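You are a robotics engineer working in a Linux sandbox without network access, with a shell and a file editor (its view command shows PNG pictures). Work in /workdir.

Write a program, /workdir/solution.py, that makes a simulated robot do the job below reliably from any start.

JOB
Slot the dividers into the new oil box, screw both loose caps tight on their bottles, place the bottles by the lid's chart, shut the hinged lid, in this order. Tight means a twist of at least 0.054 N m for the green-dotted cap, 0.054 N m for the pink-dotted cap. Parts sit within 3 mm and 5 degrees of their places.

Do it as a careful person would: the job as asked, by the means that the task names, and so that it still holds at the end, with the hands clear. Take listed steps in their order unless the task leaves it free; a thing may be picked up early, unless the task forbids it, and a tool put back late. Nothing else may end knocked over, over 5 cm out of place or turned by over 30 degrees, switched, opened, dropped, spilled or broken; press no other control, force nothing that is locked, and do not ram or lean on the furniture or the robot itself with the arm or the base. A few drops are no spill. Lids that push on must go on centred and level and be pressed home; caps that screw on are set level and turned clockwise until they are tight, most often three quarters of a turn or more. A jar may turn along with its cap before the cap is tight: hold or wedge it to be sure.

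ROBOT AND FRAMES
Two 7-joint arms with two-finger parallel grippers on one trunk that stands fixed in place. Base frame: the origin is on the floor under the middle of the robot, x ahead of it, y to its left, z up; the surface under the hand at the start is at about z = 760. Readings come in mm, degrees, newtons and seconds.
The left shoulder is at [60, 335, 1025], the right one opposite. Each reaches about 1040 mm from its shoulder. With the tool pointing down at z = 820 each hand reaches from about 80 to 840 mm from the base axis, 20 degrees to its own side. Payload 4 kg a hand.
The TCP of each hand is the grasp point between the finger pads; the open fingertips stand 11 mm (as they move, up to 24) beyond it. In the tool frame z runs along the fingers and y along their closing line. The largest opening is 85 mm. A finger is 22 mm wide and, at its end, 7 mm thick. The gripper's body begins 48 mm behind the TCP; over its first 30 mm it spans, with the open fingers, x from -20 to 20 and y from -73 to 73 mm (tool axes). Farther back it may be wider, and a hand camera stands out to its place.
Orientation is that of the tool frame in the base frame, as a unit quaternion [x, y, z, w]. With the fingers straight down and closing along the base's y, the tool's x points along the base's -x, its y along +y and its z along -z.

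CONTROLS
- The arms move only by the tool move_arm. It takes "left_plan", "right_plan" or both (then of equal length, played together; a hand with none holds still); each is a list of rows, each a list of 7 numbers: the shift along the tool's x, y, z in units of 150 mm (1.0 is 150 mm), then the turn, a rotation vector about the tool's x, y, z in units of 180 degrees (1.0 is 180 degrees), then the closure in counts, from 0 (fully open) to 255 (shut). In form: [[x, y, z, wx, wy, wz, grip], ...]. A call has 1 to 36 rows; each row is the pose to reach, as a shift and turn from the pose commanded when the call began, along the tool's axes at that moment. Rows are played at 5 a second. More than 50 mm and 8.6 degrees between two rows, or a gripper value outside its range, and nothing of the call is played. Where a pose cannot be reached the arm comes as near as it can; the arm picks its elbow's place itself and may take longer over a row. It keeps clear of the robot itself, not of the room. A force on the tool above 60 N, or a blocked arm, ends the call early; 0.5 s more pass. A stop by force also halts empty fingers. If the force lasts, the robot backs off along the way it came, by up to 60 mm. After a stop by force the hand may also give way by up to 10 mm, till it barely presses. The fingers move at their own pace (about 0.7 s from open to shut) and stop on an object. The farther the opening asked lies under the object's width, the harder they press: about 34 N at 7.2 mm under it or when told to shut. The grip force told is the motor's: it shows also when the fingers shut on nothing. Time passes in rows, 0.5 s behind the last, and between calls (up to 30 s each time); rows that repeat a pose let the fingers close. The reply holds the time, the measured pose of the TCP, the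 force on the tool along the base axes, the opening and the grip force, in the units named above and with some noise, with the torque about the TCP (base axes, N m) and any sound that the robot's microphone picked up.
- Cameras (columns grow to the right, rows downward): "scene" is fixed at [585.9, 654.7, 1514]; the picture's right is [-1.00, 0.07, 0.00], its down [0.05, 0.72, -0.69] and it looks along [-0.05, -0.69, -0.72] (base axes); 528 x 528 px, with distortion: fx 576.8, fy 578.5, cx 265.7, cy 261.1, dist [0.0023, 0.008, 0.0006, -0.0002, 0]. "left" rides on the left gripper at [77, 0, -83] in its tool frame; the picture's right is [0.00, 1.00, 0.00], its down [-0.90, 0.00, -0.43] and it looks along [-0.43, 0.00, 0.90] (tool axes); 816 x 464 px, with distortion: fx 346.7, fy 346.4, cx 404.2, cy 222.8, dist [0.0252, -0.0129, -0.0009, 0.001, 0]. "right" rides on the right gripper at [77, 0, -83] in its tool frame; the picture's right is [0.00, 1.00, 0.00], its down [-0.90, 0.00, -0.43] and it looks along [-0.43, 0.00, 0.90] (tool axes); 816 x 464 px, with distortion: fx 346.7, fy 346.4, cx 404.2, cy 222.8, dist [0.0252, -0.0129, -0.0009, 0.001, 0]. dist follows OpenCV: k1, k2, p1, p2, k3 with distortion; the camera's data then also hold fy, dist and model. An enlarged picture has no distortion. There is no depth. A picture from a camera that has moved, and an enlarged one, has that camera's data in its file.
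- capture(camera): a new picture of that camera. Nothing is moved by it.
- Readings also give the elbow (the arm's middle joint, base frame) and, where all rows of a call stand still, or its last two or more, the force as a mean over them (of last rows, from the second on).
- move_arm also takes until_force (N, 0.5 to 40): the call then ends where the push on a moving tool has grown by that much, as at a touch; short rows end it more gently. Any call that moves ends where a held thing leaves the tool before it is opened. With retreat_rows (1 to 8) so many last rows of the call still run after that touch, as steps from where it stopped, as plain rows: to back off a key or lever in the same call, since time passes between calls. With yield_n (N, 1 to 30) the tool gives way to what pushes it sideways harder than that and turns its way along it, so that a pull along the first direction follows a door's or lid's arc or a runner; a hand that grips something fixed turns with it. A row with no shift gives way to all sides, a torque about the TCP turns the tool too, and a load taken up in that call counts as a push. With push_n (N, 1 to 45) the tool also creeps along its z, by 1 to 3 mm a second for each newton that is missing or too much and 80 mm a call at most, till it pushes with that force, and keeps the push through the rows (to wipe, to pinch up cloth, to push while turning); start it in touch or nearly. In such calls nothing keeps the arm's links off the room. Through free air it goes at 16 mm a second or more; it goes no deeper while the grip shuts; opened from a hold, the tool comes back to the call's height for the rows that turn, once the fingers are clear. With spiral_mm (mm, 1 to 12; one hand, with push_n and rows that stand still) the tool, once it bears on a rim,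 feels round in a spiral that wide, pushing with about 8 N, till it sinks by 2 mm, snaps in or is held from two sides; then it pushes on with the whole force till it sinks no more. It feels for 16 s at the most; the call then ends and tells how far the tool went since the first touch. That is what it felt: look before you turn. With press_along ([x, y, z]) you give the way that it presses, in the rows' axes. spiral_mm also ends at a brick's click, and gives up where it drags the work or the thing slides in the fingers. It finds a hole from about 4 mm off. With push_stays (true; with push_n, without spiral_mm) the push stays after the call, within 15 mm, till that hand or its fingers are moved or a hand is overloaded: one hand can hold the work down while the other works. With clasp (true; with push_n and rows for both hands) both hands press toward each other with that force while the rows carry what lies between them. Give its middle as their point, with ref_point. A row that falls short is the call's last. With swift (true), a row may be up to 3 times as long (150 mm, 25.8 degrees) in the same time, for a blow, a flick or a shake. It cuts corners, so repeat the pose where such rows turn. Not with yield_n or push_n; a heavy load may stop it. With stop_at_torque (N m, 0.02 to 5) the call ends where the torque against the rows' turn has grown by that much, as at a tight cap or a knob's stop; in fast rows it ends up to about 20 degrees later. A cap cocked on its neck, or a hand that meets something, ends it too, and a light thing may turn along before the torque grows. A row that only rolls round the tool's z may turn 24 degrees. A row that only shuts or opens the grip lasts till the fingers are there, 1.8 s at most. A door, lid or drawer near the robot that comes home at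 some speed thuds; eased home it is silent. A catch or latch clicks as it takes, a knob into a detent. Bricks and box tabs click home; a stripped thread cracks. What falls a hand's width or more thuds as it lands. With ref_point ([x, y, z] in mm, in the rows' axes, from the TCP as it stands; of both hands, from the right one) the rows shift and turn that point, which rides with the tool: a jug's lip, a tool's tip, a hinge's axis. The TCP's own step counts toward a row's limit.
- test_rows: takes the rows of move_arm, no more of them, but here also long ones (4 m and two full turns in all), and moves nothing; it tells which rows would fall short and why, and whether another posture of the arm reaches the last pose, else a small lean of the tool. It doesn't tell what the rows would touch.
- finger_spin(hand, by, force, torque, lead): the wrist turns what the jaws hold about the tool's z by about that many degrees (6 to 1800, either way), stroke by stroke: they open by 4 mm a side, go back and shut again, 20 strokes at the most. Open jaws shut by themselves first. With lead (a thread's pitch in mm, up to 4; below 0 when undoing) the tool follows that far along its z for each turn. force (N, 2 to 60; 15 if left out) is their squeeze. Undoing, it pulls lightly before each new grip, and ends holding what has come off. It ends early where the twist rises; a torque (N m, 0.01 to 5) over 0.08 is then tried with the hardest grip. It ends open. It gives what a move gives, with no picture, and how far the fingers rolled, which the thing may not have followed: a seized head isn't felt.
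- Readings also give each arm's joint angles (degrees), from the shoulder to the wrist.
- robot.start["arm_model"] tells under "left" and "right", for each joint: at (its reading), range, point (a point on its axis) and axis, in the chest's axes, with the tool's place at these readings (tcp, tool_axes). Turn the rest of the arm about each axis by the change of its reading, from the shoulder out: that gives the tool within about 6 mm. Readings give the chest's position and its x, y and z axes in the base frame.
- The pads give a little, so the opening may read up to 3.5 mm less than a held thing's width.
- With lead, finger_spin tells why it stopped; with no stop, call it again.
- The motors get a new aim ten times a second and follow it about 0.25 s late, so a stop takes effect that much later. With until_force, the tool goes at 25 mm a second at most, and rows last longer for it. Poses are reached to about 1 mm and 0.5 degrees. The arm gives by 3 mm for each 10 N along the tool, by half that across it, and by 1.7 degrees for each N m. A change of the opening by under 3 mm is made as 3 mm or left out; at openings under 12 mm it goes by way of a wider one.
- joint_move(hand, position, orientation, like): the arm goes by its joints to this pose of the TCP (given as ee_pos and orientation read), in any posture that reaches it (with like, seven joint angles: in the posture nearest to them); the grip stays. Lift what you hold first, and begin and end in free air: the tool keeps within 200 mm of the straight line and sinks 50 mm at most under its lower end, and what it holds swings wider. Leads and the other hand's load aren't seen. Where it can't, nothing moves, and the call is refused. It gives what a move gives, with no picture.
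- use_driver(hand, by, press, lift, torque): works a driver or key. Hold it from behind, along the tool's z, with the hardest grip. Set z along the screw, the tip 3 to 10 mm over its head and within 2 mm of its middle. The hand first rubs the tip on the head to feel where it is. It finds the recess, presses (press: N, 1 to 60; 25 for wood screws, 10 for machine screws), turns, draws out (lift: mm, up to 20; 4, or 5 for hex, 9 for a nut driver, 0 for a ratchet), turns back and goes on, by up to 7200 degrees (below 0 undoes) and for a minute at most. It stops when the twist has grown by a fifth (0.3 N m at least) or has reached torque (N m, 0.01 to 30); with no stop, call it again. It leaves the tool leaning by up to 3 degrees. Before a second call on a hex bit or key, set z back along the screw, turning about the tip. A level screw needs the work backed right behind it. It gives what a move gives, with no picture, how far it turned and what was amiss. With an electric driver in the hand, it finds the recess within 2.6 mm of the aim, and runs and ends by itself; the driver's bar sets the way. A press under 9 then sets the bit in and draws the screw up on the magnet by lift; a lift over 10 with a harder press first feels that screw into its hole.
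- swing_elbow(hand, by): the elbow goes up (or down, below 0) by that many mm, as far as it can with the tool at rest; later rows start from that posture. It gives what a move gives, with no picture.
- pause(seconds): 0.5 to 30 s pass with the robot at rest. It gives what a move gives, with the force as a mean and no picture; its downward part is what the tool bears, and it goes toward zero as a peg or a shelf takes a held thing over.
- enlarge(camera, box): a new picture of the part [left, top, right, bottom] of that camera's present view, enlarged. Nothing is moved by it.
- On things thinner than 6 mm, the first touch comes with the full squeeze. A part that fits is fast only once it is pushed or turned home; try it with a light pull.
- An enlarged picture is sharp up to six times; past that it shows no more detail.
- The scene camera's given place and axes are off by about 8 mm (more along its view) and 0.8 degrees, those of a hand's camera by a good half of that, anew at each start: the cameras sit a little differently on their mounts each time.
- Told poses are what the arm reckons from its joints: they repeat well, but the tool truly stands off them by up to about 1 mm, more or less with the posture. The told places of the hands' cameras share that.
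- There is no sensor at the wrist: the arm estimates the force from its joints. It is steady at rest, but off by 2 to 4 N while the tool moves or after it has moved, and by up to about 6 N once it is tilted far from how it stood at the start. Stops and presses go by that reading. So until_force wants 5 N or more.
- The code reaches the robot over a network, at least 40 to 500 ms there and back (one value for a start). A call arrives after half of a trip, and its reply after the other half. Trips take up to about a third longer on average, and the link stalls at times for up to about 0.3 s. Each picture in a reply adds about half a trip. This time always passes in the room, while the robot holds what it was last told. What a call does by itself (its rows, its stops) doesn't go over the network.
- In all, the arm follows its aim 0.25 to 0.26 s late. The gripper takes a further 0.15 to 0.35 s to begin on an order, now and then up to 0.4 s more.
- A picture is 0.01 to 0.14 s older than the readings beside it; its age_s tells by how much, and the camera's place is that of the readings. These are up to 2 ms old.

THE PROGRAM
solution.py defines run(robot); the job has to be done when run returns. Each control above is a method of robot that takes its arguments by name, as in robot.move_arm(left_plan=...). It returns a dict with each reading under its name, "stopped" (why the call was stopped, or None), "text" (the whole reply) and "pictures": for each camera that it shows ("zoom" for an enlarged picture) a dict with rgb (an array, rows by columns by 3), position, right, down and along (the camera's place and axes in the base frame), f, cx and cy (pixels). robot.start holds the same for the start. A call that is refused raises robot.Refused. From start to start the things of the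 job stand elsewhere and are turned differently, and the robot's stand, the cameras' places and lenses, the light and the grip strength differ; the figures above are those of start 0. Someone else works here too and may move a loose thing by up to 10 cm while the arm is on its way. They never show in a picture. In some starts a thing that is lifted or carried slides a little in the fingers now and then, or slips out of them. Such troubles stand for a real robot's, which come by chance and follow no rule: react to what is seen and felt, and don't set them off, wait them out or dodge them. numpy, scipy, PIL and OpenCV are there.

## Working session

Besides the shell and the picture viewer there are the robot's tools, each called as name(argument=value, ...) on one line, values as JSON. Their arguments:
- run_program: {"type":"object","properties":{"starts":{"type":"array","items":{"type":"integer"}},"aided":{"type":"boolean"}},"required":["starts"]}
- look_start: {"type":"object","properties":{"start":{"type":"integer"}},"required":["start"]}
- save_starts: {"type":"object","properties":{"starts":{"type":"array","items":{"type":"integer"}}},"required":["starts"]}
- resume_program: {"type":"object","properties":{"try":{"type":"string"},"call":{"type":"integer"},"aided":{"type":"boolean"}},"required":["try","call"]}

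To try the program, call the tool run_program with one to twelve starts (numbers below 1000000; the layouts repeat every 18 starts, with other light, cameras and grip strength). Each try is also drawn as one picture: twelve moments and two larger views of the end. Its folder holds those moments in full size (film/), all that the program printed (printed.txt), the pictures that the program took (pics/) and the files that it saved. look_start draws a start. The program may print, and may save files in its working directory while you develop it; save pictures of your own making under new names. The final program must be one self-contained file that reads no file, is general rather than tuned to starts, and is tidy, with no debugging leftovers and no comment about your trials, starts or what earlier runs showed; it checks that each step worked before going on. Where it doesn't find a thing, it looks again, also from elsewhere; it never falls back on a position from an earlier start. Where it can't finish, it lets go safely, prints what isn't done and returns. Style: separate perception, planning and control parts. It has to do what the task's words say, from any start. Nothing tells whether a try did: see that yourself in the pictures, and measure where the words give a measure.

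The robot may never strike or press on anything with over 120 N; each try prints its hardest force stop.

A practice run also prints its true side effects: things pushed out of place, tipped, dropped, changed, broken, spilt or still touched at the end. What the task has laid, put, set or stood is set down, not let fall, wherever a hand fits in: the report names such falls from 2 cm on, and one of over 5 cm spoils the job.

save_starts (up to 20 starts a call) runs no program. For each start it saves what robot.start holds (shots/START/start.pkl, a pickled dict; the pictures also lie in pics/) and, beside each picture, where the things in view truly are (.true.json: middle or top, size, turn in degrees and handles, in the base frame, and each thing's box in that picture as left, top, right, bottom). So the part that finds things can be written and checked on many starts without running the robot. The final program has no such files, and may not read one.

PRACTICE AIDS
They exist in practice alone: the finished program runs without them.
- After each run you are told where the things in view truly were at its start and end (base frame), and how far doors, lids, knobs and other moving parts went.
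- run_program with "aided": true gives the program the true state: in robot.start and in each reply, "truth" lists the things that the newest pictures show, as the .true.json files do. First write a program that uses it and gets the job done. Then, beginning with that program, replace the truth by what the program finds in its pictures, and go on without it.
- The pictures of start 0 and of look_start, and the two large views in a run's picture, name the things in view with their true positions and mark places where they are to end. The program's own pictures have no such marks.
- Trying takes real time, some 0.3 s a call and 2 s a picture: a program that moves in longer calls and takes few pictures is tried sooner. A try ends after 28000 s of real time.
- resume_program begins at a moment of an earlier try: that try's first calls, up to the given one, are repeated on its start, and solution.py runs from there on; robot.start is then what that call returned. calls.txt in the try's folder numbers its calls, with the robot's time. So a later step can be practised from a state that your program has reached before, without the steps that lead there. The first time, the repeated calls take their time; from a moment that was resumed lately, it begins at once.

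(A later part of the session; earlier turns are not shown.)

```bash
cd /workdir; cat src/30_planning.py
```

```text
# ======================================================================================
# Planning
# ======================================================================================

SHOULDER = {"left": np.array([60.0, 335.0, 1025.0]), "right": np.array([60.0, -335.0, 1025.0])}
UPPER_ARM, FOREARM, WRIST_TO_TCP = 421.0, 314.4, 309.5
WRIST_RANGE = (265.0, 712.0)            # distance from the shoulder at which the arm is at ease
ROLL_RANGE = 160.0                      # either way from the direction in which the arm points
JAW_CLEARANCE = 12.0                    # the jaws come down this much wider than the thing
PINCH_OPENING = DIVIDER_HEIGHT + 10.0


def best_of(plans, complaint):
    """Of pairs of a merit and a plan, the best plan."""
    if not plans:
        raise Setback(complaint)
    return max(plans, key=lambda plan: plan[0])[1]


def first(options, complaint):
    for option in options:
        return option
    raise Setback(complaint)


def item_shape(item):
    """Points on a bottle or cap."""
    across = np.linalg.svd(item.axis[None])[2][1:]
    ring = np.array([heading(a)[:2] for a in range(0, 360, 45)]) @ across * item.radius
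    return np.vstack([item.base + h * item.axis + ring for h in np.linspace(0.0, HEIGHT[item.kind], 4)])


def divider_shape(divider):
    return divider.middle + lattice(-divider.half * [1, 0, 1], divider.half * [1, 0, 1], 12.0) @ divider.axes.T


def top_edge(shape):
    """Of a divider's shape, the two ends of the edge that belongs on top."""
    return shape.reshape(-1, 4, 3)[[0, -1], -1]


def between(start, goal, shift=15.0, turn=8.0):
    """Poses on the straight way from one pose to the other, the first left out."""
    change = goal - start
    swing = np.hypot(abs(change[3]) + abs(change[5]), change[4])
    count = int(max(1, np.ceil(norm(change[:3]) / shift), np.ceil(swing / turn)))
    return [start + change * k / count for k in range(1, count + 1)]


def tray(middle, frame, half):
    """The five boards of the box or of its lid, each as middle, axes and half size."""
    boards = []
    for axis, end in ((0, 1), (0, -1), (1, 1), (1, -1), (2, 1)):
        size = half.copy()
        size[axis] = WALL / 2 if axis < 2 else (FLOOR_Z - MAT_Z) / 2
        boards.append((middle + end * (half[axis] - size[axis]) * frame[:, axis], frame, size))
    return boards


class Obstacles:
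    """What stands on the table, as blocks and cylinders, but for the thing that is handled."""

    def __init__(self, world, without=None):
        box, self.mat, self.failed = world.box, world.mat, world.failed
        self.blocks = [board for block in box.blocks(world.lid) for board in tray(*block)] + world.holders
        self.blocks += [(divider.middle, divider.axes, divider.half + [0.0, 1.2, 0.0])
                        for divider in world.dividers + box.slots()[:world.seated] if divider is not without]
        self.cylinders = []
        for item in world.items:
            if item is not without:
                self.cylinders.append((item.base, item.axis, CAP_RADIUS, HEIGHT[item.kind]))
                if item.kind != "cap":
                    self.cylinders.append((item.base, item.axis, BODY_RADIUS, 37.0))

    def distance(self, points):
        """How far each point is from the nearest thing (the table and the mat aside)."""
        gaps = [np.abs((points - middle) @ frame) - half for middle, frame, half in self.blocks]
        for base, axis, radius, length in self.cylinders:
            along = (points - base) @ axis
            out = norm(points - base - along[:, None] * axis)
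            gaps.append(np.c_[out - radius, np.abs(along - length / 2) - length / 2, np.full(len(out), -1e3)])
        gaps = np.array(gaps)
        return (norm(np.maximum(gaps, 0.0)) + np.minimum(gaps.max(axis=2), 0.0)).min(axis=0)

    def clearance(self, shape, hand_poses, enough=30.0):
        """The least gap that a shape, riding with the tool, leaves at these poses."""
        points = np.vstack([from_tool(p, shape) for p in hand_poses])
        ground = np.where(self.mat.margin(points) > -2.0, MAT_Z, TABLE_Z)
        if np.any(points[:, 2] < ground - 0.5):
            return -10.0
        points = points[points[:, 2] < RIM_Z + LID_LENGTH + enough]
        return min(enough, self.distance(points).min()) if len(points) else enough


def facing(hand, point):
    return azimuth(point[:3] - SHOULDER[hand])


def unwound(hand, hand_pose):
    """The same pose, its side given by the angle that keeps the wrist nearest to mid-range."""
    middle = facing(hand, hand_pose)
    return pose(hand_pose[:3], middle + wrap(hand_pose[3] - middle), *hand_pose[4:])


def wrist_and_elbow(hand, hand_pose):
    """Where they are, from the shoulder, when the elbow is as high as it can be."""
    wrist = hand_pose[:3] - WRIST_TO_TCP * axes(hand_pose)[:, 2] - SHOULDER[hand]
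    span = norm(wrist)
    rise = (np.arcsin(wrist[2] / span)
            + np.arccos(np.clip((UPPER_ARM ** 2 + span ** 2 - FOREARM ** 2) / (2 * UPPER_ARM * span), -1.0, 1.0)))
    return wrist, UPPER_ARM * (np.cos(rise) * heading(azimuth(wrist)) + np.sin(rise) * UP)


def in_reach(hand, hand_pose, roll=ROLL_RANGE, bend=12.0):
    """Whether the arm takes that pose well away from its limits and from straight joints."""
    wrist, elbow = wrist_and_elbow(hand, hand_pose)
    forearm, tool, outward = (wrist - elbow) / FOREARM, axes(hand_pose)[:, 2], heading(azimuth(wrist))
    inward = forearm[2] * outward - (forearm @ outward) * UP
    bent = np.arccos(np.clip(forearm @ tool, -1.0, 1.0))
    return bool(WRIST_RANGE[0] < norm(wrist) < WRIST_RANGE[1] and elbow @ outward > 80.0
                and bend < np.degrees(bent) < 113.0 and tool @ inward > -0.5 * np.sin(bent)
                and abs(hand_pose[3] - facing(hand, hand_pose)) <= roll)


def drawn_into_reach(hand, hand_pose):
    """The pose, shifted toward or away from the shoulder as far as the arm's length needs it."""
    wrist = wrist_and_elbow(hand, hand_pose)[0]
    limits = np.sqrt(np.maximum(np.add(WRIST_RANGE, (-10.0, 10.0)) ** 2 - wrist[2] ** 2, 0.0))
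    return shifted(hand_pose, (np.clip(norm(wrist[:2]), *limits) - norm(wrist[:2])) * heading(azimuth(wrist)))


def route(hand, obstacles, shape, start, goal, margin):
    """Up, across and down again, as low as the way is free."""
    for height in max(start[2], goal[2]) + np.r_[0.0:90.0:5.0, 90.0:300.0:15.0]:
        corners = [raised(p, height - p[2]) for p in (start, goal)]
        across = [drawn_into_reach(hand, p) for p in corners[:1] + between(*corners, 20.0, 12.0)]
        if obstacles.clearance(shape, across) >= margin:
            break
    way = [start] + corners + [goal]
    way = [p for a, b in zip(way, way[1:]) if norm(b - a) > 0.5 for p in between(a, b, 44.0, 7.9)]
    return [drawn_into_reach(hand, p) for p in way[:-1]] + [goal]


def viewpoint(target, side, lean, distance, tilt=0.0):
    """The pose in which the hand's camera looks straight at the target from that far."""
    attitude = pose(np.zeros(3), side, lean, tilt)
    return shifted(attitude, target - axes(attitude) @ (CAMERA_AT + distance * CAMERA_ALONG))


def reachable_viewpoint(hand, world, target, side, lean, distance):
    """That viewpoint, slanted away from the shoulder and drawn back as far as it has to be."""
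    obstacles, shape = Obstacles(world), hand_shape(85.0)
    outward = np.radians(side - facing(hand, target))
    for extra, slant in product((0.0, 30.0, 60.0), (0.0, 8.0, 16.0, 24.0, 32.0, 40.0, -10.0, -20.0)):
        view = unwound(hand, viewpoint(target, side, lean + slant * np.cos(outward), distance + extra,
                                       -slant * np.sin(outward)))
        if in_reach(hand, view) and obstacles.clearance(shape, [view]) > 15.0:
            return view
    return None


def end_views(hand, world, cap):
    """Poses from which the hand's camera has a clear sight of one end of a lying cap."""
    obstacles = Obstacles(world, cap)
    ends = sorted(azimuth(cap.axis) + np.array([0.0, 180.0]), key=lambda end: abs(wrap(end - facing(hand, cap.middle))))
    for lean, end, turn in product((-20.0, -5.0), ends, (0.0, 25.0, -25.0)):
        view = reachable_viewpoint(hand, world, cap.middle, end + turn, lean, 200.0)
        if view is not None:
            sight = unit(from_tool(view, CAMERA_AT) - cap.middle)
            if abs(sight @ cap.axis) > 0.45 and obstacles.distance(cap.middle + np.outer(np.arange(15.0, 200.0, 5.0), sight)).min() > 8.0:
                yield view


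def calibration_views(hand, world):
    """Poses that show the box from all round, near and far, and in different parts of the picture."""
    middle, way = world.box.point(0.0, 0.0, RIM_Z), 1.0 if hand == "right" else -1.0
    for turn, lean, distance, aside in ((140, 0, 270, 90), (140, 0, 270, -90), (50, 15, 200, 0), (-40, 15, 330, 60),
                                        (-130, 0, 220, -70), (-130, 0, 220, 70)):
        side = facing(hand, middle) + way * turn
        yield reachable_viewpoint(hand, world, middle + aside * heading(side + 90.0), side, lean, distance)


def survey_view(hand, eye, target, side):
    """A pose with the camera near `eye` that has the target in the clear part of the picture."""
    changes = product((0.0, -40.0, 40.0, 80.0, 120.0), (0.0, 40.0, 80.0), (0.0, 20.0, -20.0))
    for out, drop, turn in sorted(changes, key=lambda change: abs(change[0]) + 1.5 * change[1] + 2.5 * abs(change[2])):
        camera = eye + out * heading(facing(hand, eye)) - drop * UP
        sight = unit(target - camera) @ rotation((side + turn) * UP)
        attitude = pose(np.zeros(3), side + turn, np.degrees(np.arctan2(sight[0], -sight[2])) + 14.0,
                        np.degrees(np.arcsin(sight[1])) / 2)
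        view = unwound(hand, shifted(attitude, camera - axes(attitude) @ CAMERA_AT))
        if in_reach(hand, view):
            return view
    return None


def pad_reach(lean):
    """How far below the TCP the lowest corner of a pad is at that lean."""
    return TIP * np.cos(np.radians(lean)) + PAD_HALF * np.sin(np.radians(abs(lean)))


def jaw_clearance(world, item):
    return JAW_CLEARANCE / 2 if item.upright and world.box.holds(item.base) else JAW_CLEARANCE


def pad_line(item):
    """How near to its base the pads may come: they take bottles by the cap or neck."""
    return {"bottle": 44.0, "open": 42.0, "cap": 2.5}[item.kind]


def grasp_from_above(item, side, lean, shallow=0.0):
    point = item.middle + (pad_line(item) - HEIGHT[item.kind] / 2 + shallow + pad_reach(lean)) * UP
    return pose(point - 18.0 * np.sin(np.radians(lean)) * heading(side), side, lean)


def grasp_astride(item, way, slant, line, spare):
    """The jaws astride an item that lies or leans, the camera toward its top (way 1) or its base (-1).

    The hand is at that slant to the item. The pads stay that far from its base and from its underside.
    """
    yaw = azimuth(item.axis)
    across = np.cross(item.axis, heading(yaw + 90.0))
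    point = item.base + (line + pad_reach(slant)) * item.axis + (spare - item.radius + pad_reach(90.0 - slant)) * across
    return pose(point, yaw + 90.0 * (1.0 - way), way * (slant - item.tilt))


def grasp_by_ends(item, turn, lean, aside):
    """The jaws on the two ends of a lying item."""
    attitude = pose(item.middle + aside * heading(azimuth(item.axis) + 90.0), azimuth(item.axis) + turn, lean)
    beyond = (item.radius - 2.0 - PAD_HALF * np.sin(np.radians(abs(lean)))) / np.cos(np.radians(lean))
    return backed(attitude, fingertip(HEIGHT[item.kind]) - beyond)


def moved_with(grasp, before, after):
    """The same grasp of an item that is not quite where it was."""
    turn = wrap(azimuth(after.axis) - azimuth(before.axis)) if before.lying else 0.0
    return pose(after.middle + rotation(turn * UP) @ (grasp[:3] - before.middle), grasp[3] + turn, *grasp[4:])


def delivery(grasp, point, target, side, lean):
    """The pose that brings a point of the thing, taken in that grasp, to the target.

    The point lies in the thing's middle plane, which the jaws have drawn to their own middle.
    """
    attitude = pose(np.zeros(3), side, lean)
    return shifted(attitude, target - axes(attitude) @ (in_tool(grasp, point) * [1, 0, 1]))


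def rate(hand, obstacles, shape, hand_pose, rise=60.0, roll=ROLL_RANGE):
    """The gap that the hand keeps on its way down to that pose, less where it has failed; None out of reach."""
    if not (in_reach(hand, hand_pose, roll) and in_reach(hand, raised(hand_pose, rise), roll)):
        return None
    failures = sum(norm(p[:3] - hand_pose[:3]) < 8.0 and abs(wrap(2 * (p[3] - hand_pose[3]))) < 40.0 for p in obstacles.failed)
    return obstacles.clearance(shape, [raised(hand_pose, h) for h in np.linspace(0.0, rise, 4)], 12.0) - 5.0 * failures


def best_side(hand, obstacles, opening, pose_at):
    """Of all sides, the pose with the most room and the least twist of the wrist, with its merit."""
    shape, options = hand_shape(opening), []
    for side in np.arange(-180.0, 180.0, 15.0):
        option = unwound(hand, pose_at(side))
        gap = rate(hand, obstacles, shape, option)
        if gap is not None and gap > 0.5:
            options.append((gap - abs(option[3] - facing(hand, option)) / 45.0, option))
    return max(options, key=lambda option: option[0], default=(-np.inf, None))


def plan_transfer(hand, world, item, target):
    """A grasp of a standing item and the pose that stands it at the target; or None."""
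    obstacles, width = Obstacles(world, item), 2 * CAP_RADIUS
    there, plans = replace(item, base=target), []
    for lean in (0.0, 10.0, 18.0, 26.0):
        merit_down, down = best_side(hand, obstacles, width + jaw_clearance(world, there), lambda s: grasp_from_above(there, s, lean))
        if down is not None:
            merit_up, up = best_side(hand, obstacles, width + jaw_clearance(world, item), lambda s: grasp_from_above(item, s, lean))
            if up is not None:
                plans.append((min(merit_up, merit_down) - lean / 10.0, (up, down)))
    return max(plans, key=lambda plan: plan[0], default=(0.0, None))[1]


def plan_upright_grasp(hand, world, item):
    """A grasp from straight above, a shallow one where the mat's edge is in the way; or None."""
    obstacles = Obstacles(world, item)
    for shallow in (0.0, MAT_Z - TABLE_Z - 1.0):
        _, grasp = best_side(hand, obstacles, 2 * CAP_RADIUS + JAW_CLEARANCE, lambda side: grasp_from_above(item, side, 0.0, shallow))
        if grasp is not None:
            return grasp
    return None


def grasp_divider(divider, side, lean):
    point = divider.top + (pad_reach(lean) - 13.0 - abs(lean) / 10.0) * UP
    return pose(point - 18.0 * np.sin(np.radians(lean)) * heading(side), side, lean)


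def leans_for_slot(world, slot):
    """The leans at which the right hand can bring a divider into the slot, each with its merit."""
    obstacles, shape = Obstacles(world), hand_shape(12.0)
    gaps = {lean: rate("right", obstacles, shape, unwound("right", grasp_divider(slot, slot.yaw, lean)), roll=166.0)
            for lean in (0.0, 10.0, -10.0, 20.0, -20.0, 28.0, -28.0)}
    return {lean: gap - abs(lean) / 4.0 for lean, gap in gaps.items() if gap is not None and gap > -1.0}


def plan_divider(world, divider, slot):
    """A grasp of a standing divider that will do for the slot too, the camera at its outer end."""
    obstacles, shape, plans = Obstacles(world, divider), hand_shape(24.0), []
    for (lean, merit), flip in product(leans_for_slot(world, slot).items(), (0.0, 180.0)):
        up, down = (unwound("right", grasp_divider(*where, lean)) for where in ((divider, divider.yaw + flip), (slot, slot.yaw)))
        gap = rate("right", obstacles, shape, up)
        if gap is not None and gap > -1.0:
            plans.append((min(merit, gap - abs(lean) / 4.0) - abs(up[3] - down[3]) / 90.0, up))
    return best_of(plans, "no free grasp of the divider")


def holding_level(load, top, yaw):
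    """The pose in which the right hand holds a divider level, the middle of its top edge at that point."""
    ends = top_edge(load)
    edge = ends[1] - ends[0]
    attitude = pose(top, yaw, np.degrees(np.arctan(edge[2] / edge[0])))
    return unwound("right", shifted(attitude, -axes(attitude) @ (ends.mean(axis=0) * [1, 0, 1])))


def plan_to_square_up(world, divider, load, side):
    """The pose that stands the divider, as the right hand holds it, on a bare part of the mat."""
    obstacles, shape, plans = Obstacles(world, divider), np.vstack([hand_shape(DIVIDER_THICKNESS), load]), []
    for (x, y, turn), flip in product(((-10.0, -100.0, 0.0), (-10.0, -120.0, 0.0), (-100.0, -20.0, 90.0)), (0.0, 180.0)):
        down = holding_level(load, world.box.point(x, y, MAT_Z + DIVIDER_HEIGHT), world.box.yaw + turn + flip)
        gap = rate("right", obstacles, shape, down, roll=166.0)
        if gap is not None and gap > 3.0:
            plans.append((gap - abs(down[3] - side) / 45.0, down))
    return best_of(plans, "no free place for the divider")


def next_divider(world, slot):
    """The divider to take next: one that leans or lies on the box, else one that fits, standing rather than flat."""
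    return best_of([((abs(d.roll) not in (0.0, 90.0) or world.box.holds(d.middle), d.length == slot.length, not d.roll), d)
                    for d in world.dividers if d.roll or d.length == slot.length], "no divider for the next slot is in sight")


def pinch_at(divider, along, flip):
    """The jaws astride a fallen divider: their tips on the mat or, on a steep one, higher than a holder."""
    tips = MAT_Z if abs(divider.roll) > 45.0 else max(divider.top[2] - 10.0, MAT_Z + HOLDER_HALF[2] + 5.0)
    return unwound("right", pose(np.r_[divider.middle[:2], tips + TIP] + along * heading(divider.yaw), divider.yaw + flip))


def plan_pinch(world, divider, reach):
    """The pinch with the most room, up to that far from the divider's middle."""
    obstacles, shape, plans = Obstacles(world, divider), hand_shape(PINCH_OPENING), []
    for along, flip in product(np.linspace(-reach, reach, 21), (0.0, 180.0)):
        pinch = pinch_at(divider, along, flip)
        gap = rate("right", obstacles, shape, pinch)
        if gap is not None:
            plans.append((min(gap, 6.0) - abs(along) / 30.0 - abs(pinch[3] - facing("right", pinch)) / 180.0, pinch))
    return best_of(plans, "the divider is out of reach")


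def lies_clear(world, divider):
    """Whether a divider lies flat on the bare mat, with room for the jaws at its middle."""
    obstacles = Obstacles(world, divider)
    return bool(abs(divider.roll) == 90.0 and obstacles.distance(divider_shape(divider)).min() > 3.0
                and obstacles.clearance(hand_shape(PINCH_OPENING), [pinch_at(divider, 0.0, 0.0)]) > 2.0)


def plan_to_lay_flat(world, divider):
    """A pinch of a divider that lies on or near something, and the pose that lays it on the bare mat."""
    obstacles, plans = Obstacles(world, divider), []
    pinch, shape = plan_pinch(world, divider, divider.length / 2), hand_shape(PINCH_OPENING)
    along = in_tool(pinch, divider.middle)[0]
    for spot, side in product(lattice((-120.0, -200.0, MAT_Z), (40.0, -20.0, MAT_Z), 15.0), (0.0, 90.0, 180.0, -90.0)):
        laid = Divider(world.box.place(spot) + divider.half[1] * UP, world.box.yaw + side, divider.length, 90.0)
        room = min(obstacles.distance(divider_shape(laid)).min(), world.mat.margin(divider_shape(laid)).min())
        if room > 6.0:
            down = pinch_at(laid, -along, 0.0)
            room = min(room, *(rate("right", obstacles, shape, p) or 0.0 for p in (down, pinch_at(laid, 0.0, 0.0))))
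            plans.append((min(room, 12.0) - norm(down[:3] - pinch[:3]) / 100.0 - abs(down[3] - pinch[3]) / 90.0, down))
    return pinch, best_of(plans, "no free place for the divider")


def plan_handover(world, divider, pinch):
    """Where the right hand offers a pinched divider, slanting up to the left; the left hand's pose
    at that end; and the roll with which it then brings the right edge to the top."""
    middle = world.box.point(-60.0, -95.0, MAT_Z + 95.0)
    offer = delivery(pinch, divider.middle, middle, -90.0, -30.0)
    way = np.sign((axes(offer) @ axes(pinch).T @ divider.axes[:, 2])[0])
    end = middle - (divider.length / 2 - 20.0 + TIP) * axes(offer)[:, 0]
    return offer, pose(end, 90.0 * (way - 1.0), 0.0, -60.0 * way), 90.0 * way


def plans_to_hold(world, item, grasp):
    """Ways for the right hand to hold the body of a bottle that hangs in the left hand.

    Each is the left hand's pose, and the right hand's poses in waiting and at the bottle.
    """
    obstacles, shape = Obstacles(world, item), hand_shape(45.0)
    for lift, across, side in product((60.0, 85.0), (10.0, -30.0, 50.0), (90.0, 75.0, 55.0)):
        base = world.box.point(-BOX_HALF[0] - 35.0, across, MAT_Z + lift)
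        left = delivery(grasp, item.base, base, side, 0.0)
        hold = pose(base + 17.0 * UP, side, 85.0)
        waiting, hold = backed(hold, 130.0), backed(hold, 13.0)
        if (in_reach("left", left) and in_reach("right", hold) and in_reach("right", waiting)
                and obstacles.clearance(shape, [waiting, *between(waiting, hold, 40.0)]) > 6.0):
            yield left, waiting, hold


def free_spots(world, item, room=24.0):
    """Places on the mat, in reach of the left hand, where the item could stand with room around it; the nearest first."""
    mat = world.mat
    spots = lattice((*-mat.half, MAT_Z), (*mat.half, MAT_Z), 14.0) @ rotation(mat.yaw * UP).T + np.r_[mat.centre, 0.0]
    spots = spots[(mat.margin(spots) > 22.0) & (norm((spots - SHOULDER["left"])[:, :2]) < WRIST_RANGE[1] - 35.0)
                  & (world.box.local(spots)[:, 1] > -BOX_HALF[1] - 40.0)]
    obstacles = Obstacles(world, item)
    gaps = np.min([obstacles.distance(spots + h * UP) for h in (10.0, 50.0, 110.0)], axis=0)
    spots = spots[gaps > item.radius + room]
    return spots[np.argsort(norm(spots - item.middle))]


def room_to_turn(world, bottle, place):
    """Whether the left hand can turn all the way round on the bottle, were it to stand there."""
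    sides = facing("left", place) + np.arange(-ROLL_RANGE, ROLL_RANGE + 1.0, 20.0)
    poses = [grasp_from_above(Item("bottle", place, UP), side, 0.0) for side in sides]
    return (in_reach("left", raised(poses[1], 60.0))
            and Obstacles(world, bottle).clearance(hand_shape(2 * CAP_RADIUS + JAW_CLEARANCE), poses) > 2.5)


def has_room(hand, obstacles, width, hand_pose, gap=0.5):
    """Whether the hand, opened for a thing of that width, can come down to the pose."""
    return (rate(hand, obstacles, hand_shape(width + JAW_CLEARANCE), unwound(hand, hand_pose), 45.0) or 0.0) > gap


def turns_to_upright(hand, obstacles, item, spots):
    """Pairs of poses that hold an item by its cap: as it lies or leans, and standing at one of the spots."""
    holds = sorted(product((1.0, -1.0), (68.0, 58.0, 45.0, 30.0, 10.0)), key=lambda hold: abs(hold[1] - item.tilt))
    for spare, (way, slant) in product((2.5, item.radius - 5.0), holds):
        flat = unwound(hand, grasp_astride(item, way, slant, pad_line(item), spare))
        if abs(flat[4]) > 46.0 or way * slant < -46.0 or not has_room(hand, obstacles, 2 * CAP_RADIUS, flat):
            continue
        for spot, turn in product(spots, sorted(range(-160, 181, 20), key=abs)):
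            erect = unwound(hand, delivery(flat, item.base, spot, flat[3] + turn, way * slant))
            if (all(in_reach(hand, p, 125.0, 25.0) for p in between(raised(flat, 50.0), raised(erect, 30.0), 100.0, 15.0)[::-1])
                    and has_room(hand, obstacles, 2 * CAP_RADIUS, erect, 3.0)):
                yield flat, erect


def laid_at(item, spot, yaw):
    return replace(item, base=spot + item.radius * UP - HEIGHT[item.kind] / 2 * heading(yaw), axis=heading(yaw))


def plans_to_right(hand, world, item):
    """Pairs of a grasp and a pose that stand a fallen item up, or lay an overturned cap on its side."""
    obstacles, spots = Obstacles(world, item), free_spots(world, item)
    if item.overturned:
        for spot, yaw in product(spots[:60:12], np.arange(0.0, 360.0, 45.0)):
            for flat, erect in turns_to_upright(hand, obstacles, laid_at(item, spot, yaw), [item.top]):
                yield erect, flat
    else:
        yield from turns_to_upright(hand, obstacles, item, spots[:80:5])


def can_be_righted(world, item, moved):
    """Whether the left hand could turn the item, once it has been moved like that."""
    later = replace(world, items=[moved if other is item else other for other in world.items])
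    return any(plans_to_right("left", later, moved))


def grasps_of_fallen(item):
    """Grasps from above on the body of an item that lies or leans. With each come the item's width
    there and the lean at which the hand then holds it level."""
    line = min(HEIGHT[item.kind] / 2, 22.0) - PAD_HALF
    slants = [slant for slant in item.tilt + np.array([0.0, 20.0, -20.0]) if abs(slant - 90.0) < 35.0]
    for spare, slant, aside, way in product((2.5, item.radius - 5.0), slants, (0.0, -5.0, 5.0, -8.0, 8.0), (1.0, -1.0)):
        yield grasp_astride(item, way, slant, line + aside, spare), 2 * item.radius, way * (slant - 90.0)
    for aside, lean, turn in product((0.0, 4.0, -4.0), (0.0, 20.0, -20.0), (90.0, -90.0) if item.lying else ()):
        yield grasp_by_ends(item, turn, lean, aside), HEIGHT[item.kind], lean


def plan_to_move_fallen(hand, world, item):
    """A grasp of a fallen item, the pose that lays it where it is easily stood up, and its width; or None."""
    obstacles = Obstacles(world, item)
    grasps = [grasp for grasp in grasps_of_fallen(item) if has_room(hand, obstacles, grasp[1], grasp[0])][:2]
    for spot, turn in product(free_spots(world, item)[::3] if grasps else (), (70.0, -70.0, 100.0, -100.0)):
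        yaw = facing("left", spot) + turn
        laid = laid_at(item, spot, yaw)
        if obstacles.distance(item_shape(laid)).min() < 15.0 or (norm(laid.middle - item.middle) < 15.0 and laid.axis @ item.axis > 0.9):
            continue
        for grasp, width, lean in grasps:
            down = unwound(hand, delivery(grasp, item.middle, laid.middle, grasp[3] + yaw - azimuth(item.axis), lean))
            if (has_room(hand, obstacles, width, down, 5.0)
                    and all(can_be_righted(world, item, laid_at(item, spot, yaw + error)) for error in (-10.0, 10.0))):
                return unwound(hand, grasp), down, width
    return None


def plans_to_set_aside(world, item, spots):
    """A standing item, with pairs of poses in which the left hand takes it to one of the spots."""
    for spot in islice(spots, 8):
        plan = plan_transfer("left", world, item, spot + item.overturned * HEIGHT[item.kind] * UP)
        if plan is not None:
            yield item, *plan


def plans_to_make_room(world, item):
    """Ways to set aside an overturned cap itself, or one of the standing things near the item."""
    def gap(other):
        return norm((item_shape(item) - other.middle)[:, :2]).min()

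    if item.overturned:
        yield from plans_to_set_aside(world, item, (spot for spot in free_spots(world, item, 35.0)[::3] if can_be_righted(
            world, item, replace(item, base=spot + HEIGHT[item.kind] * UP))))
    for other in sorted(world.items, key=gap):
        if other is not item and (other.upright or other.overturned) and gap(other) < 60.0:
            yield from plans_to_set_aside(world, other, (spot for spot in free_spots(world, other) if norm(spot - item.middle) > 110.0))


def lid_path(box, side, offset):
    """Poses and openings with which the open jaws, astride the lid, swing it shut.

    The far finger pushes the lid over; then the lid sinks onto the near one and rides it down.
    """
    path = []
    for angle in np.arange(LID_OPEN, 3.9, -2.0):
        slant = np.interp(angle, [0.0, 50.0, 70.0], [45.0, 40.0, 28.0])
        attitude = pose(np.zeros(3), box.yaw + side, 0.0, -slant * np.sign(side))
        along = axes(attitude)[:, 2]
        across = np.cross(along, box.axes[:, 1])
        across *= np.sign(across[2])
        lip, back = (box.lid_point(angle, LID_LENGTH, offset, out) for out in (0.0, LID_DEPTH))
        opening = np.interp(angle, [20.0, 40.0, 62.0, 80.0], [85.0, 58.0, 58.0, 85.0])
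        bite = np.interp(angle, [4.0, 14.0, 60.0, 90.0], [4.0, 15.0, 15.0, 11.0])
        pushing = np.clip((angle - 50.0) / 6.0, 0.0, 1.0)
        middle = pushing * (back @ across - opening / 2) + (1 - pushing) * (lip @ across + opening / 2)
        depth = (max(lip @ along, back @ along) + bite) - fingertip(opening)
        point = lip + (middle - lip @ across) * across + (depth - lip @ along) * along
        path.append((shifted(attitude, point), opening))
        if angle == LID_OPEN:
            path = [(shifted(path[0][0], gap * across), opening) for gap in (12.0, 8.0, 4.0, 0.0)]
    return path + [(shifted(path[-1][0], -gap * across), opening) for gap in (2.0, 4.0, 6.0)]
```

```bash
cd /workdir; cat src/40_control.py; cat dev/spy.py; cat dev/exp.py; cat sm.sh sd.sh fn.sh
```

```text
# ======================================================================================
# Control
# ======================================================================================

EASY_POSTURE = [0.0, 20.0, 0.0, 80.0, 0.0, 80.0, 0.0]


def closure(opening):
    return float(np.clip(255.0 * (1.0 - opening / 85.0), 0.0, 255.0))


class Arm:
    """One arm. Rows count from the pose last commanded, so that pose is tracked here: each call
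    ends a little off it at random, and a small filter averages those readings."""

    def __init__(self, robot, name):
        self.robot, self.name = robot, name
        self.reply, self.camera = robot.start, Camera()
        self.opening = self.width
        self.load = None                # points of the thing held, in the tool frame
        self.origin = None              # the pose in which it can be put back
        self.pose = pose(np.zeros(3), facing(name, self.read("ee_pos")))
        self.resync()

    def read(self, key):
        return np.array(self.reply[f"{self.name}_{key}"], float)

    @property
    def width(self):
        return float(self.read("gripper_width"))

    def measured(self):
        """The pose as last read."""
        side, pitch, roll = Rotation.from_quat(self.read("orientation")).as_euler("ZYX", degrees=True)
        return pose(self.read("ee_pos"), self.pose[3] + wrap(side - self.pose[3]), -pitch, wrap(roll - 180.0))

    def resync(self):
        self.pose = self.measured()
        self.axes = axes(self.pose)
        self.doubt_shift, self.doubt_turn = 100.0, 10.0

    def look(self, target=None, half=None):
        """A picture from the hand's camera; with a target, enlarged to that far on either side."""
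        self.reply = self.robot.pause(seconds=0.5)
        hand_pose = self.measured()
        if target is None:
            picture = self.robot.capture(camera=self.name)["pictures"][self.name]
        else:
            box = zoom_box(self.robot.start["pictures"][self.name], hand_pose, target, half)
            picture = self.robot.enlarge(camera=self.name, box=box)["pictures"]["zoom"]
        return View(self.camera, picture, hand_pose, self.width)

    def rows(self, poses, openings):
        return [[*map(float, (p[:3] - self.pose[:3]) @ self.axes / 150.0),
                 *map(float, rotation_vector(self.axes.T @ axes(p)) / 180.0),
                 closure(opening)] for p, opening in zip(poses, openings)]

    def send(self, rows, **options):
        self.reply = self.robot.move_arm(**{f"{self.name}_plan": rows}, **options)

    def play(self, poses, openings, **options):
        """One call of move_arm. Tells whether the last pose was reached."""
        self.send(self.rows(poses, openings), **options)
        start, goal = self.pose, poses[-1]
        self.opening = openings[-1]
        self.pose = (start + goal) / 2
        found = self.measured()
        miss, twist = found[:3] - goal[:3], rotation_vector(axes(found) @ axes(goal).T)
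        if self.reply["stopped"] or "push_n" in options or norm(miss) > 4.0 or norm(twist) > 2.5:
            self.resync()
            return False
        self.pose, self.axes = goal.copy(), axes(goal)
        self.doubt_shift += np.radians(norm(goal[:3] - start[:3])) ** 2 * self.doubt_turn + 0.002
        gain = self.doubt_shift / (self.doubt_shift + 0.16)
        self.pose[:3] += gain * miss
        self.doubt_shift *= 1.0 - gain
        if norm(goal[3:] - start[3:]) > 1.0:
            gain = self.doubt_turn / (self.doubt_turn + 0.09)
            self.axes = rotation(gain * twist) @ self.axes
            self.doubt_turn = self.doubt_turn * (1.0 - gain) + 0.001
        return True

    def follow(self, goals, opening=None, shift=45.0, turn=8.0, **options):
        """Goes through the poses, as far as it gets. Tells whether the last one was reached."""
        poses = [p for a, b in zip([self.pose, *goals], goals) for p in between(a, b, shift, turn)]
        opening = self.opening if opening is None else opening
        while poses:
            poses, count = between(self.pose, poses[0], 49.0, 8.4) + poses[1:], 1
            while count < min(36, len(poses)) and np.abs(poses[count] - self.pose)[3:].sum() < 175.0:
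                count += 1
            arrived = self.play(poses[:count], [opening] * count, **options)
            poses = poses[count:]
            if self.load is not None and self.width < 1.0:
                self.load = None
                raise Setback("the thing slipped out of the fingers")
            if self.reply["stopped"]:
                return False
        return arrived

    def move(self, goals, opening=None, **options):
        """Like follow, in free air: the last pose has to be reached."""
        for _ in range(3):
            if self.follow(goals, opening, **options):
                return
            if self.reply["stopped"]:
                raise Setback(self.reply["stopped"])
            goals = goals[-1:]
        raise OutOfReach("a pose is out of reach")

    def lower(self, goal, expected, force=6.0, step=5.0):
        """Goes slowly until it touches or arrives. Tells how far above the goal it ended.

        The force reading can jump by itself, so a touch higher up than expected is tried once more.
        """
        self.follow([goal], shift=step, until_force=force)
        if self.read("ee_pos")[2] - goal[2] > expected:
            self.rise(3.0)
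            self.follow([goal], shift=step, until_force=force)
        return self.read("ee_pos")[2] - goal[2]

    def press(self, force):
        """Pushes along the tool with that force. Tells at what height it came to rest."""
        self.send([[0.0] * 6 + [closure(self.opening)]] * 5, push_n=force)
        self.resync()
        return self.pose[2]

    def feel_height(self, point, side, lean, force):
        """Presses with shut fingers on the point. Tells how far above it they came to rest."""
        touch = pose(point + pad_reach(lean) * UP - 18.0 * np.sin(np.radians(lean)) * heading(side), side, lean)
        self.move([raised(touch, 14.0)], 0.0)
        height = self.lower(raised(touch, -8.0), 10.5, force, 3.0) - 8.0
        self.rise(30.0)
        return height

    def rise(self, height):
        """Straight up from where the hand is, whatever it was told last."""
        self.resync()
        self.move([raised(self.pose, height)])

    def roll(self, degrees, step, **options):
        """Turns the tool about its own axis; clockwise, seen from behind, is positive."""
        turns = np.linspace(0.0, degrees, int(np.ceil(abs(degrees) / step)) + 1)[1:]
        self.send([[0.0] * 5 + [float(turn) / 180.0, closure(self.opening)] for turn in turns], **options)
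        self.pose[3] -= degrees * (0.5 if self.reply["stopped"] else 1.0)
        self.resync()

    def jaws(self, opening):
        self.opening = opening
        self.send([[0.0] * 6 + [closure(opening)]])

    def grasp(self, points, *widths):
        """Shuts on a thing of one of those widths, which then rides with the tool."""
        self.jaws(0.0)
        if not any(max(1.0, width - 3.5) < self.width < width + 1.5 for width in widths):
            raise Setback(f"the jaws closed to {self.width:.1f} mm on a thing {widths[0]:.0f} mm wide")
        self.origin = self.measured()
        self.load = in_tool(self.origin, points)

    def held(self):
        """Where the points of the thing held are now."""
        return from_tool(self.measured(), self.load)

    def take_over(self, other, width):
        """Shuts on the thing that the other hand holds, which then lets go."""
        self.grasp(other.held(), width)
        self.origin = raised(self.origin, MAT_Z - self.held()[:, 2].min())
        other.release(20.0)

    def release(self, extra):
        self.load = None
        self.jaws(self.width + extra)

    def can_follow(self, goals):
        poses = [p for a, b in zip([self.pose, *goals], goals) for p in between(a, b, 200.0, 30.0)]
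        reply = self.robot.test_rows(**{f"{self.name}_plan": self.rows(poses[:36], [self.opening] * 36)})
        return not reply.get(f"{self.name} hand would fall short")

    def travel(self, world, goal, opening=None, without=None):
        """Goes to the pose over whatever stands in the way; with a load, closely and slowly."""
        self.raise_elbow()
        shape, margin, step = hand_shape(max(self.width, opening or 0.0)), 10.0, 45.0
        if self.load is not None:
            shape, margin, step = np.vstack([shape, self.load]), 8.0, 15.0
        self.move(route(self.name, Obstacles(world, without), shape, self.pose, goal, margin), opening, shift=step)

    def raise_elbow(self):
        """Turning the wrist lets the elbow drift down and out; this brings it back up."""
        sunk = SHOULDER[self.name][2] + wrist_and_elbow(self.name, self.pose)[1][2] - self.read("elbow")[2]
        if sunk > 25.0:
            self.reply = self.robot.swing_elbow(hand=self.name, by=float(sunk))

    @property
    def twisted(self):
        """Whether the shoulder or the wrist has flipped over."""
        joints = self.read("joint angles")
        return bool(abs(joints[0]) > 100.0 or abs(joints[2]) > 100.0 or abs(joints[4]) > 90.0 or joints[5] < 10.0)

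    def swing_to(self, goal):
        """Goes to a pose in free air by its joints, ending in an easy posture."""
        self.reply = self.robot.joint_move(hand=self.name, position=goal[:3].tolist(), like=EASY_POSTURE,
                                           orientation=Rotation.from_matrix(axes(goal)).as_quat().tolist())
        self.pose = goal
        self.resync()

    def spin(self, degrees, torque, lead):
        """Turns a cap until the twist reaches that torque. Tells whether it did."""
        self.reply = self.robot.finger_spin(hand=self.name, by=degrees, force=25.0, torque=torque, lead=lead)
        self.opening = self.width
        self.resync()
        return "rose to the torque" in (self.reply["stopped"] or "")



import pickle, sys, time, traceback
class Spy:
    def __init__(s,robot):
        s.r=robot; s.start=robot.start; s.Refused=robot.Refused; s.truth=robot.start.get('truth'); s.prev=None; s.shots=[]; s.t=0; s.n=0
    def __getattr__(s,name):
        f=getattr(s.r,name)
        def call(**kw):
            s.n+=1; r=f(**kw)
            if r.get('truth'): s.truth=r['truth']
            h='left' if 'left_plan' in kw or kw.get('hand')=='left' else 'right'
            extra=[l for l in r['text'].split('\n') if not l.startswith(('left','right','time_s','chest'))]
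            opts={k:v for k,v in kw.items() if 'plan' not in k}
            if name=='pause': s.t=r['time_s']; return r
            if name=='test_rows': print('  test',h,r['text'][:200])
            elif h+'_ee_pos' in r:
                s.t=r['time_s']
                e=Rotation.from_quat(r[h+'_orientation']).as_euler('ZYX',degrees=True)
                print(' ',h[0],s.n,name[:4],len(kw.get(h+'_plan',[])),opts or '',r[h+'_ee_pos'],'%.0f %.0f %.0f'%(e[0],-e[1],wrap(e[2]-180)),'F',r[h+'_force'],'w',r[h+'_gripper_width'],round(r[h+'_finger_force']),'J',np.round(r[h+'_joint angles']).astype(int).tolist(),'t',r['time_s'],extra or '')
            if s.truth and h+'_ee_pos' in r and name!='test_rows':
                wd=r[h+'_gripper_width']; Rm=Rotation.from_quat(r[h+'_orientation']).as_matrix(); pp=np.array(r[h+'_ee_pos'])
                if 1<wd<27 and r[h+'_finger_force']>10:
                    c=[t for t in s.truth if 'yaw' in t and (('divider' in t['name'])==(wd<5))]
                    t=min(c,key=lambda t:norm(np.array(t['centre'])-pp-Rm[:,2]*(27 if wd<5 else 30))) if c else None
                    if t: print('      H'+'ELD',h[0],t['name'],((np.array(t['centre'])-pp)@Rm).round(1).tolist(),'tilt',t['tilt'])
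            if s.truth:
                now={}
                for t in s.truth:
                    k=t['name']
                    while k in now: k+='+'
                    now[k]=(t['centre'],t.get('yaw',t.get('now')),t.get('tilt'))
                if s.prev:
                        p=s.prev.get(k)
                        if p is None or norm(np.array(v[0])-p[0])>1.5 or abs(wrap(v[1]-p[1]))>3 or abs((v[2] or 0)-(p[2] or 0))>1.5:
                            print('      TRUE',k,*v); s.prev[k]=v
                else: s.prev=now
            return r
        return call
def _fmt(x):
    if isinstance(x,Item): return '%s#%s%s%s'%(x.kind,x.number,x.base.round(1).tolist(),'' if x.upright else ' ax%.0f'%azimuth(x.axis) if x.lying else ' INV' if x.overturned else ' ax%.0f tilt%.0f'%(azimuth(x.axis),x.tilt))
    if isinstance(x,Divider): return 'div%.0f%s@%.1f r%.0f'%(x.length,x.middle.round(1).tolist(),x.yaw,x.roll)
    if isinstance(x,Box): return 'box%s@%.2f'%(x.centre.round(1).tolist(),x.yaw)
    if isinstance(x,Mat): return 'mat%s%s@%.1f'%(x.centre.round(1).tolist(),x.half.round(1).tolist(),x.yaw)
    if isinstance(x,Arm): return x.name
    if isinstance(x,(list,tuple)): return '['+' '.join(map(_fmt,x))+']'
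    if isinstance(x,(float,np.ndarray)): return str(np.round(np.asarray(x,float),2).tolist())
    return '' if isinstance(x,(View,Mosaic,World)) else str(x)[:40]
_look=Arm.look
def look(self,target=None,half=None):
    v=_look(self,target,half); p=dict(v.picture); p['rgb']=cv2.imencode('.png',p['rgb'])[1]
    fs=[f.name for f in traceback.extract_stack() if f.name not in('<listcomp>','look','w')]
    spy=self.robot; spy.shots.append(dict(tag=fs[-1],hand=self.name,pic=p,truth=spy.truth,pose=self.measured(),width=self.width,target=target,t=spy.t,mount=self.camera.mount.copy(),grey=self.camera.grey.copy(),box=JOB[0].world.box and (JOB[0].world.box.centre,JOB[0].world.box.yaw),mat=JOB[0].world.mat and vars(JOB[0].world.mat)))
    print('  shot',len(spy.shots)-1,fs[-1]); return v
Arm.look=look
def _trace_method(cls,name,before=True,after=None):
    f=getattr(cls,name)
    def w(self,*a,**k):
        if before: print('==',name,*map(_fmt,a))
        r=f(self,*a,**k)
        if after: print('=>',name,after(self,a,r))
        return r
    setattr(cls,name,w)
for _n in ('insert','square_up','relocate','screw_on','tighten','stand_up','move_fallen','run_down','set_aside','put_in_cell','swing_lid','let_go','turn_over','lay_flat','turn_on_edge'):
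    if hasattr(Job,_n): _trace_method(Job,_n)
_trace_method(Job,'calibrate',False,lambda s,a,r:_fmt([a[0],len(r),a[0].camera.mount,a[0].camera.grey,s.world.box]))
_trace_method(Job,'tell_ends',False,lambda s,a,r:_fmt([r,a[1]]))
_trace_method(Job,'look_closely',False,lambda s,a,r:_fmt(a[1]))
_trace_method(Job,'off_centre',False,lambda s,a,r:_fmt([(b.base-s.world.box.cell(b.number))[:2].round(1) for b in sorted(a[1],key=lambda b:b.number)]))
_trace_method(Arm,'feel_height',False,lambda s,a,r:_fmt(r))
def _trace_fn(name,show=lambda a,r:_fmt(r)):
    f=globals()[name]
    def w(*a,**k):
        t=time.process_time(); r=f(*a,**k); print('=>',name,show(a,r),'%.1fs'%(time.process_time()-t)); return r
    globals()[name]=w
for _n in ('locate_box','fit_box','find_mat','read_chart','find_dividers','fit_divider','end_offset','find_stray_bottle'): _trace_fn(_n)
_trace_fn('find_items',lambda a,r:len(r))
_trace_fn('name_items',lambda a,r:_fmt(sorted(a[0],key=lambda i:(i.kind,i.number or 0))))
def _tb(name):
    f=getattr(Job,name)
    def w(self):
        try: return f(self)
        except (Setback,self.robot.Refused): raise
        except Exception: traceback.print_exc(file=sys.stdout); raise
    setattr(Job,name,w)
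for _n in ('get_ready','slot_dividers','cap_bottles','place_bottles','shut_lid'): _tb(_n)
JOB=[]
_init=Job.__init__
def _new(self,robot): _init(self,robot); JOB.append(self)
Job.__init__=_new
_run=run
def run(robot):
    spy=Spy(robot); t=time.process_time()
    try: (globals().get('experiment') or _run)(spy)
    except Exception: traceback.print_exc(file=sys.stdout)
    pickle.dump(spy.shots,open('shots.pkl','wb'))
    print(' '*3100); print('END t',spy.t,'cpu %.0f'%(time.process_time()-t))

DROP=dict(p=dict(divider=0.,cap=.25,bottle=.17),left=None,rng=None,n=0,most=3)
_pick=Job.pick_up
def pick_up(self,arm,grasp,shape,*widths,**k):
    kind='divider' if arm is self.right else 'cap' if np.ptp(shape,axis=0).max()<35 else 'bottle'
    if DROP['rng'] is None: DROP['rng']=np.random.default_rng(int(abs(self.robot.start['right_ee_pos'][0]*10))+2)
    DROP['left']=None
    if DROP['rng'].random()<DROP['p'][kind] and DROP['n']<DROP['most']: DROP['next']=DROP['rng'].uniform(25,135)
    else: DROP['next']=None
    return _pick(self,arm,grasp,shape,*widths,**k)
Job.pick_up=pick_up
_grasp=Arm.grasp
def grasp(self,*a):
    _grasp(self,*a); DROP['left']=DROP.get('next'); DROP['path']=DROP.pop('next',None); DROP['arm']=self
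Arm.grasp=grasp
_play=Arm.play
def play(self,poses,openings,**o):
    if self.load is None or DROP['left'] is None or DROP['arm'] is not self or o: return _play(self,poses,openings,**o)
    s=np.cumsum([norm((b-a)[:3]) for a,b in zip([self.pose,*poses],poses)])
    if s[-1]<DROP['left']: DROP['left']-=s[-1]; return _play(self,poses,openings)
    k=int(np.searchsorted(s,DROP['left'])); poses=list(poses[:k+3]); DROP['left']=None; DROP['n']+=1
    before={t['name']:t for t in self.robot.truth}; self.load=None; wd=self.width
    _play(self,poses,[0. if i<k else wd+9. for i in range(len(poses))]); self.robot.pause(seconds=1.); self.jaws(0.)
    b=JOB[0].world.box.centre
    print('## drop %.0f'%DROP['path'],[(t['name'][:9],(np.array(t['centre'])-[*b,769]).round().tolist(),t['tilt']) for t in self.robot.truth if 'tilt' in t and t['name'] in before and 'divider' not in t['name'] and norm(np.array(t['centre'])-before[t['name']]['centre'])>4])
    raise Setback('slipped (on purpose)')
Arm.play=play
#!/bin/bash
for d in runs/$1*/; do echo "## $d $(tail -1 $d/printed.txt)"; grep -n "^## \|Setback\|^== [^l]\|== lay\|Not done\|Trace\|Error" $d/printed.txt | grep -v "on purpose" | sed -e '/## drop/!s/\[.*//' -e 's/== //' -e 's/ left//; s/ right//' -e 's/put_in_cell bottle/P/; s/insert div/D/; s/stand_up/up/; s/; the commanded.*//; s/bottle#/b/; s/\.0//g' | awk -F: '{n=$1; $1=""; if ($0~/Setback|Not done|Trace|Error|## /) printf "\n   !%s%s ->", n, substr($0,1,150); else printf "%s", $0} END{print ""}' | head -${2:-24}; done
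#!/bin/bash
for d in runs/$1*; do echo $d; grep -n '^##\|^== [^l]\|^== lay\|Setback\|find_dividers.* r[-1-9]\|Trace\|Error' $d/printed.txt | sed -e 's/div1[0-9]*\[[^]]*\]@[-0-9.]* r0/./g' -e 's/; the commanded.*//'| cut -c1-190 | uniq | head -${2:-30}; done
f () 
{ 
    sed -n "$2p" runs/$1/printed.txt | sed -e 's/; the commanded pose.*//' -e 's/stopped in //' -e 's/the force on the tool changed by as much as was asked/TOUCH/' -e "s/{'until_force': \([0-9]*\).0}/u\1/" -e 's/ J \[[^]]*\]//' | cut -c1-${3:-170};
    echo
}
```

```bash
cd /workdir; grep -n "== tighten" runs/030_start207/printed.txt | head; n=$(grep -n "== tighten" runs/030_start207/printed.txt | head -1 | cut -d: -f1); sed -n "$n,$((n+30))p" runs/030_start207/printed.txt | cut -c1-220
```

```text
331:== tighten bottle#3[442.5, 304.3, 769.0] [442.47, 304.32, 837.0, 0.0, 0.0, 0.0]
358:== tighten bottle#3[442.4, 304.2, 769.0] [442.37, 304.23, 837.0, -0.0, 0.0, 0.0]
384:== tighten bottle#3[442.6, 304.3, 769.0] [442.61, 304.3, 837.0, 0.0, 0.0, 0.0]
410:== tighten bottle#3[442.4, 304.1, 769.0] [442.39, 304.09, 837.0, 0.0, 0.0, 0.0]
438:== tighten bottle#3[442.3, 304.3, 769.0] [442.27, 304.35, 837.0, 0.0, 0.0, 0.0]
465:== tighten bottle#3[442.5, 304.3, 769.0] [442.5, 304.33, 837.0, -0.0, 0.0, 0.0]
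491:== tighten bottle#3[442.5, 304.4, 769.0] [442.46, 304.39, 837.0, -0.0, 0.0, 0.0]
517:== tighten bottle#3[442.5, 304.3, 769.0] [442.51, 304.28, 837.0, 0.0, 0.0, 0.0]
544:== tighten bottle#3[442.4, 304.0, 769.0] [442.37, 304.0, 837.0, -0.0, 0.0, 0.0]
571:== tighten bottle#3[442.3, 304.2, 769.0] [442.33, 304.23, 837.0, 0.0, 0.0, 0.0]
== tighten bottle#3[442.5, 304.3, 769.0] [442.47, 304.32, 837.0, 0.0, 0.0, 0.0]
  test right every row is in reach
  l 242 move 5  [499.7, 461.0, 1050.5] -0 -0 0 F [0.0, 1.5, 0.8] w 0.0 22 J [-16, 21, 0, 80, 0, 80, 17] t 387.5 
  r 243 move 15  [398.1, -19.0, 961.5] 85 79 -1 F [-1.3, -0.2, 3.2] w 45.1 0 J [12, 44, 14, 134, -97, 88, 175] t 392.7 
  r 244 move 4  [390.5, 10.7, 935.3] 89 85 1 F [-1.5, 1.1, 2.9] w 45.1 0 J [33, 60, 39, 129, -102, 117, 176] t 394.2 
  r 245 move 2  [392.3, 11.1, 926.8] 84 85 6 F [-1.1, 1.4, 2.9] w 45.1 0 J [33, 61, 38, 128, -102, 117, 176] t 395.1 
  r 246 move 2  [393.2, 11.5, 921.8] 84 85 6 F [-1.3, 1.0, 2.9] w 45.1 0 J [33, 62, 38, 128, -103, 117, 176] t 396.0 
Setback: a pose is out of reach
== let_go left
== let_go right
  r 247 move 1  [395.1, 2.8, 923.6] 82 84 8 F [-1.0, 1.7, 1.7] w 45.1 0 J [32, 62, 38, 128, -101, 117, 176] t 396.9 
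  r 248 move 1  [395.1, -0.7, 924.5] 81 84 9 F [-0.7, 1.7, 1.5] w 45.1 0 J [32, 62, 39, 128, -100, 117, 176] t 397.8 
  r 249 move 1  [396.3, -3.5, 925.5] 78 84 12 F [-0.6, 1.3, 2.3] w 45.1 0 J [31, 61, 39, 127, -99, 117, 175] t 398.7 
  l 250 move 11  [432.6, 155.3, 1147.1] -0 8 9 F [1.6, 0.0, 1.0] w 0.0 23 J [23, 12, -14, 76, 15, 91, -37] t 401.7 
  shot 52 survey_items
=> fit_box box[490.5, 128.8]@-0.26 0.0s
=> locate_box box[490.5, 128.8]@-0.26 0.0s
  shot 53 survey_items
  shot 54 survey_items
  l 257 move 8  [466.7, 423.6, 1153.5] -0 3 -9 F [-0.5, -0.3, -0.2] w 0.0 23 J [-17, 14, 4, 71, -10, 96, 20] t 408.8 
  shot 55 survey_items
=> fit_box box[490.8, 128.7]@-0.30 0.0s
=> locate_box box[490.8, 128.7]@-0.30 0.0s
  shot 56 survey_items
  shot 57 survey_items
=> find_items 10 0.3s
=> name_items [bottle#0[571.2, 304.9, 769.0] bottle#1[443.1, 408.1, 772.5] ax91 bottle#2[494.2, 220.2, 769.0] bottle#3[442.4, 304.2, 769.0] bottle#4[531.3, 357.9, 769.0] bottle#5[554.0, 408.1, 772.5] ax89 bottle#6[560.2,
== tighten bottle#3[442.4, 304.2, 769.0] [442.37, 304.23, 837.0, -0.0, 0.0, 0.0]
  test right right hand would fall short: row 2, 3 (row 2: joint 6, 7 at its end (1 is at the shoulder); short by 79.0 mm and 0.0 degrees; another posture of the arm reaches the last pose)
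  test right right hand would fall short: row 1, 2, 3 (row 1: joint 6, 7 at its end (1 is at the shoulder); short by 32.0 mm and 2.0 degrees; another posture of the arm reaches the last pose)
  test right right hand would fall short: row 2, 3 (row 2: joint 6, 7 at its end (1 is at the shoulder); short by 56.0 mm and 0.0 degrees; another posture of the arm reaches the last pose)
```

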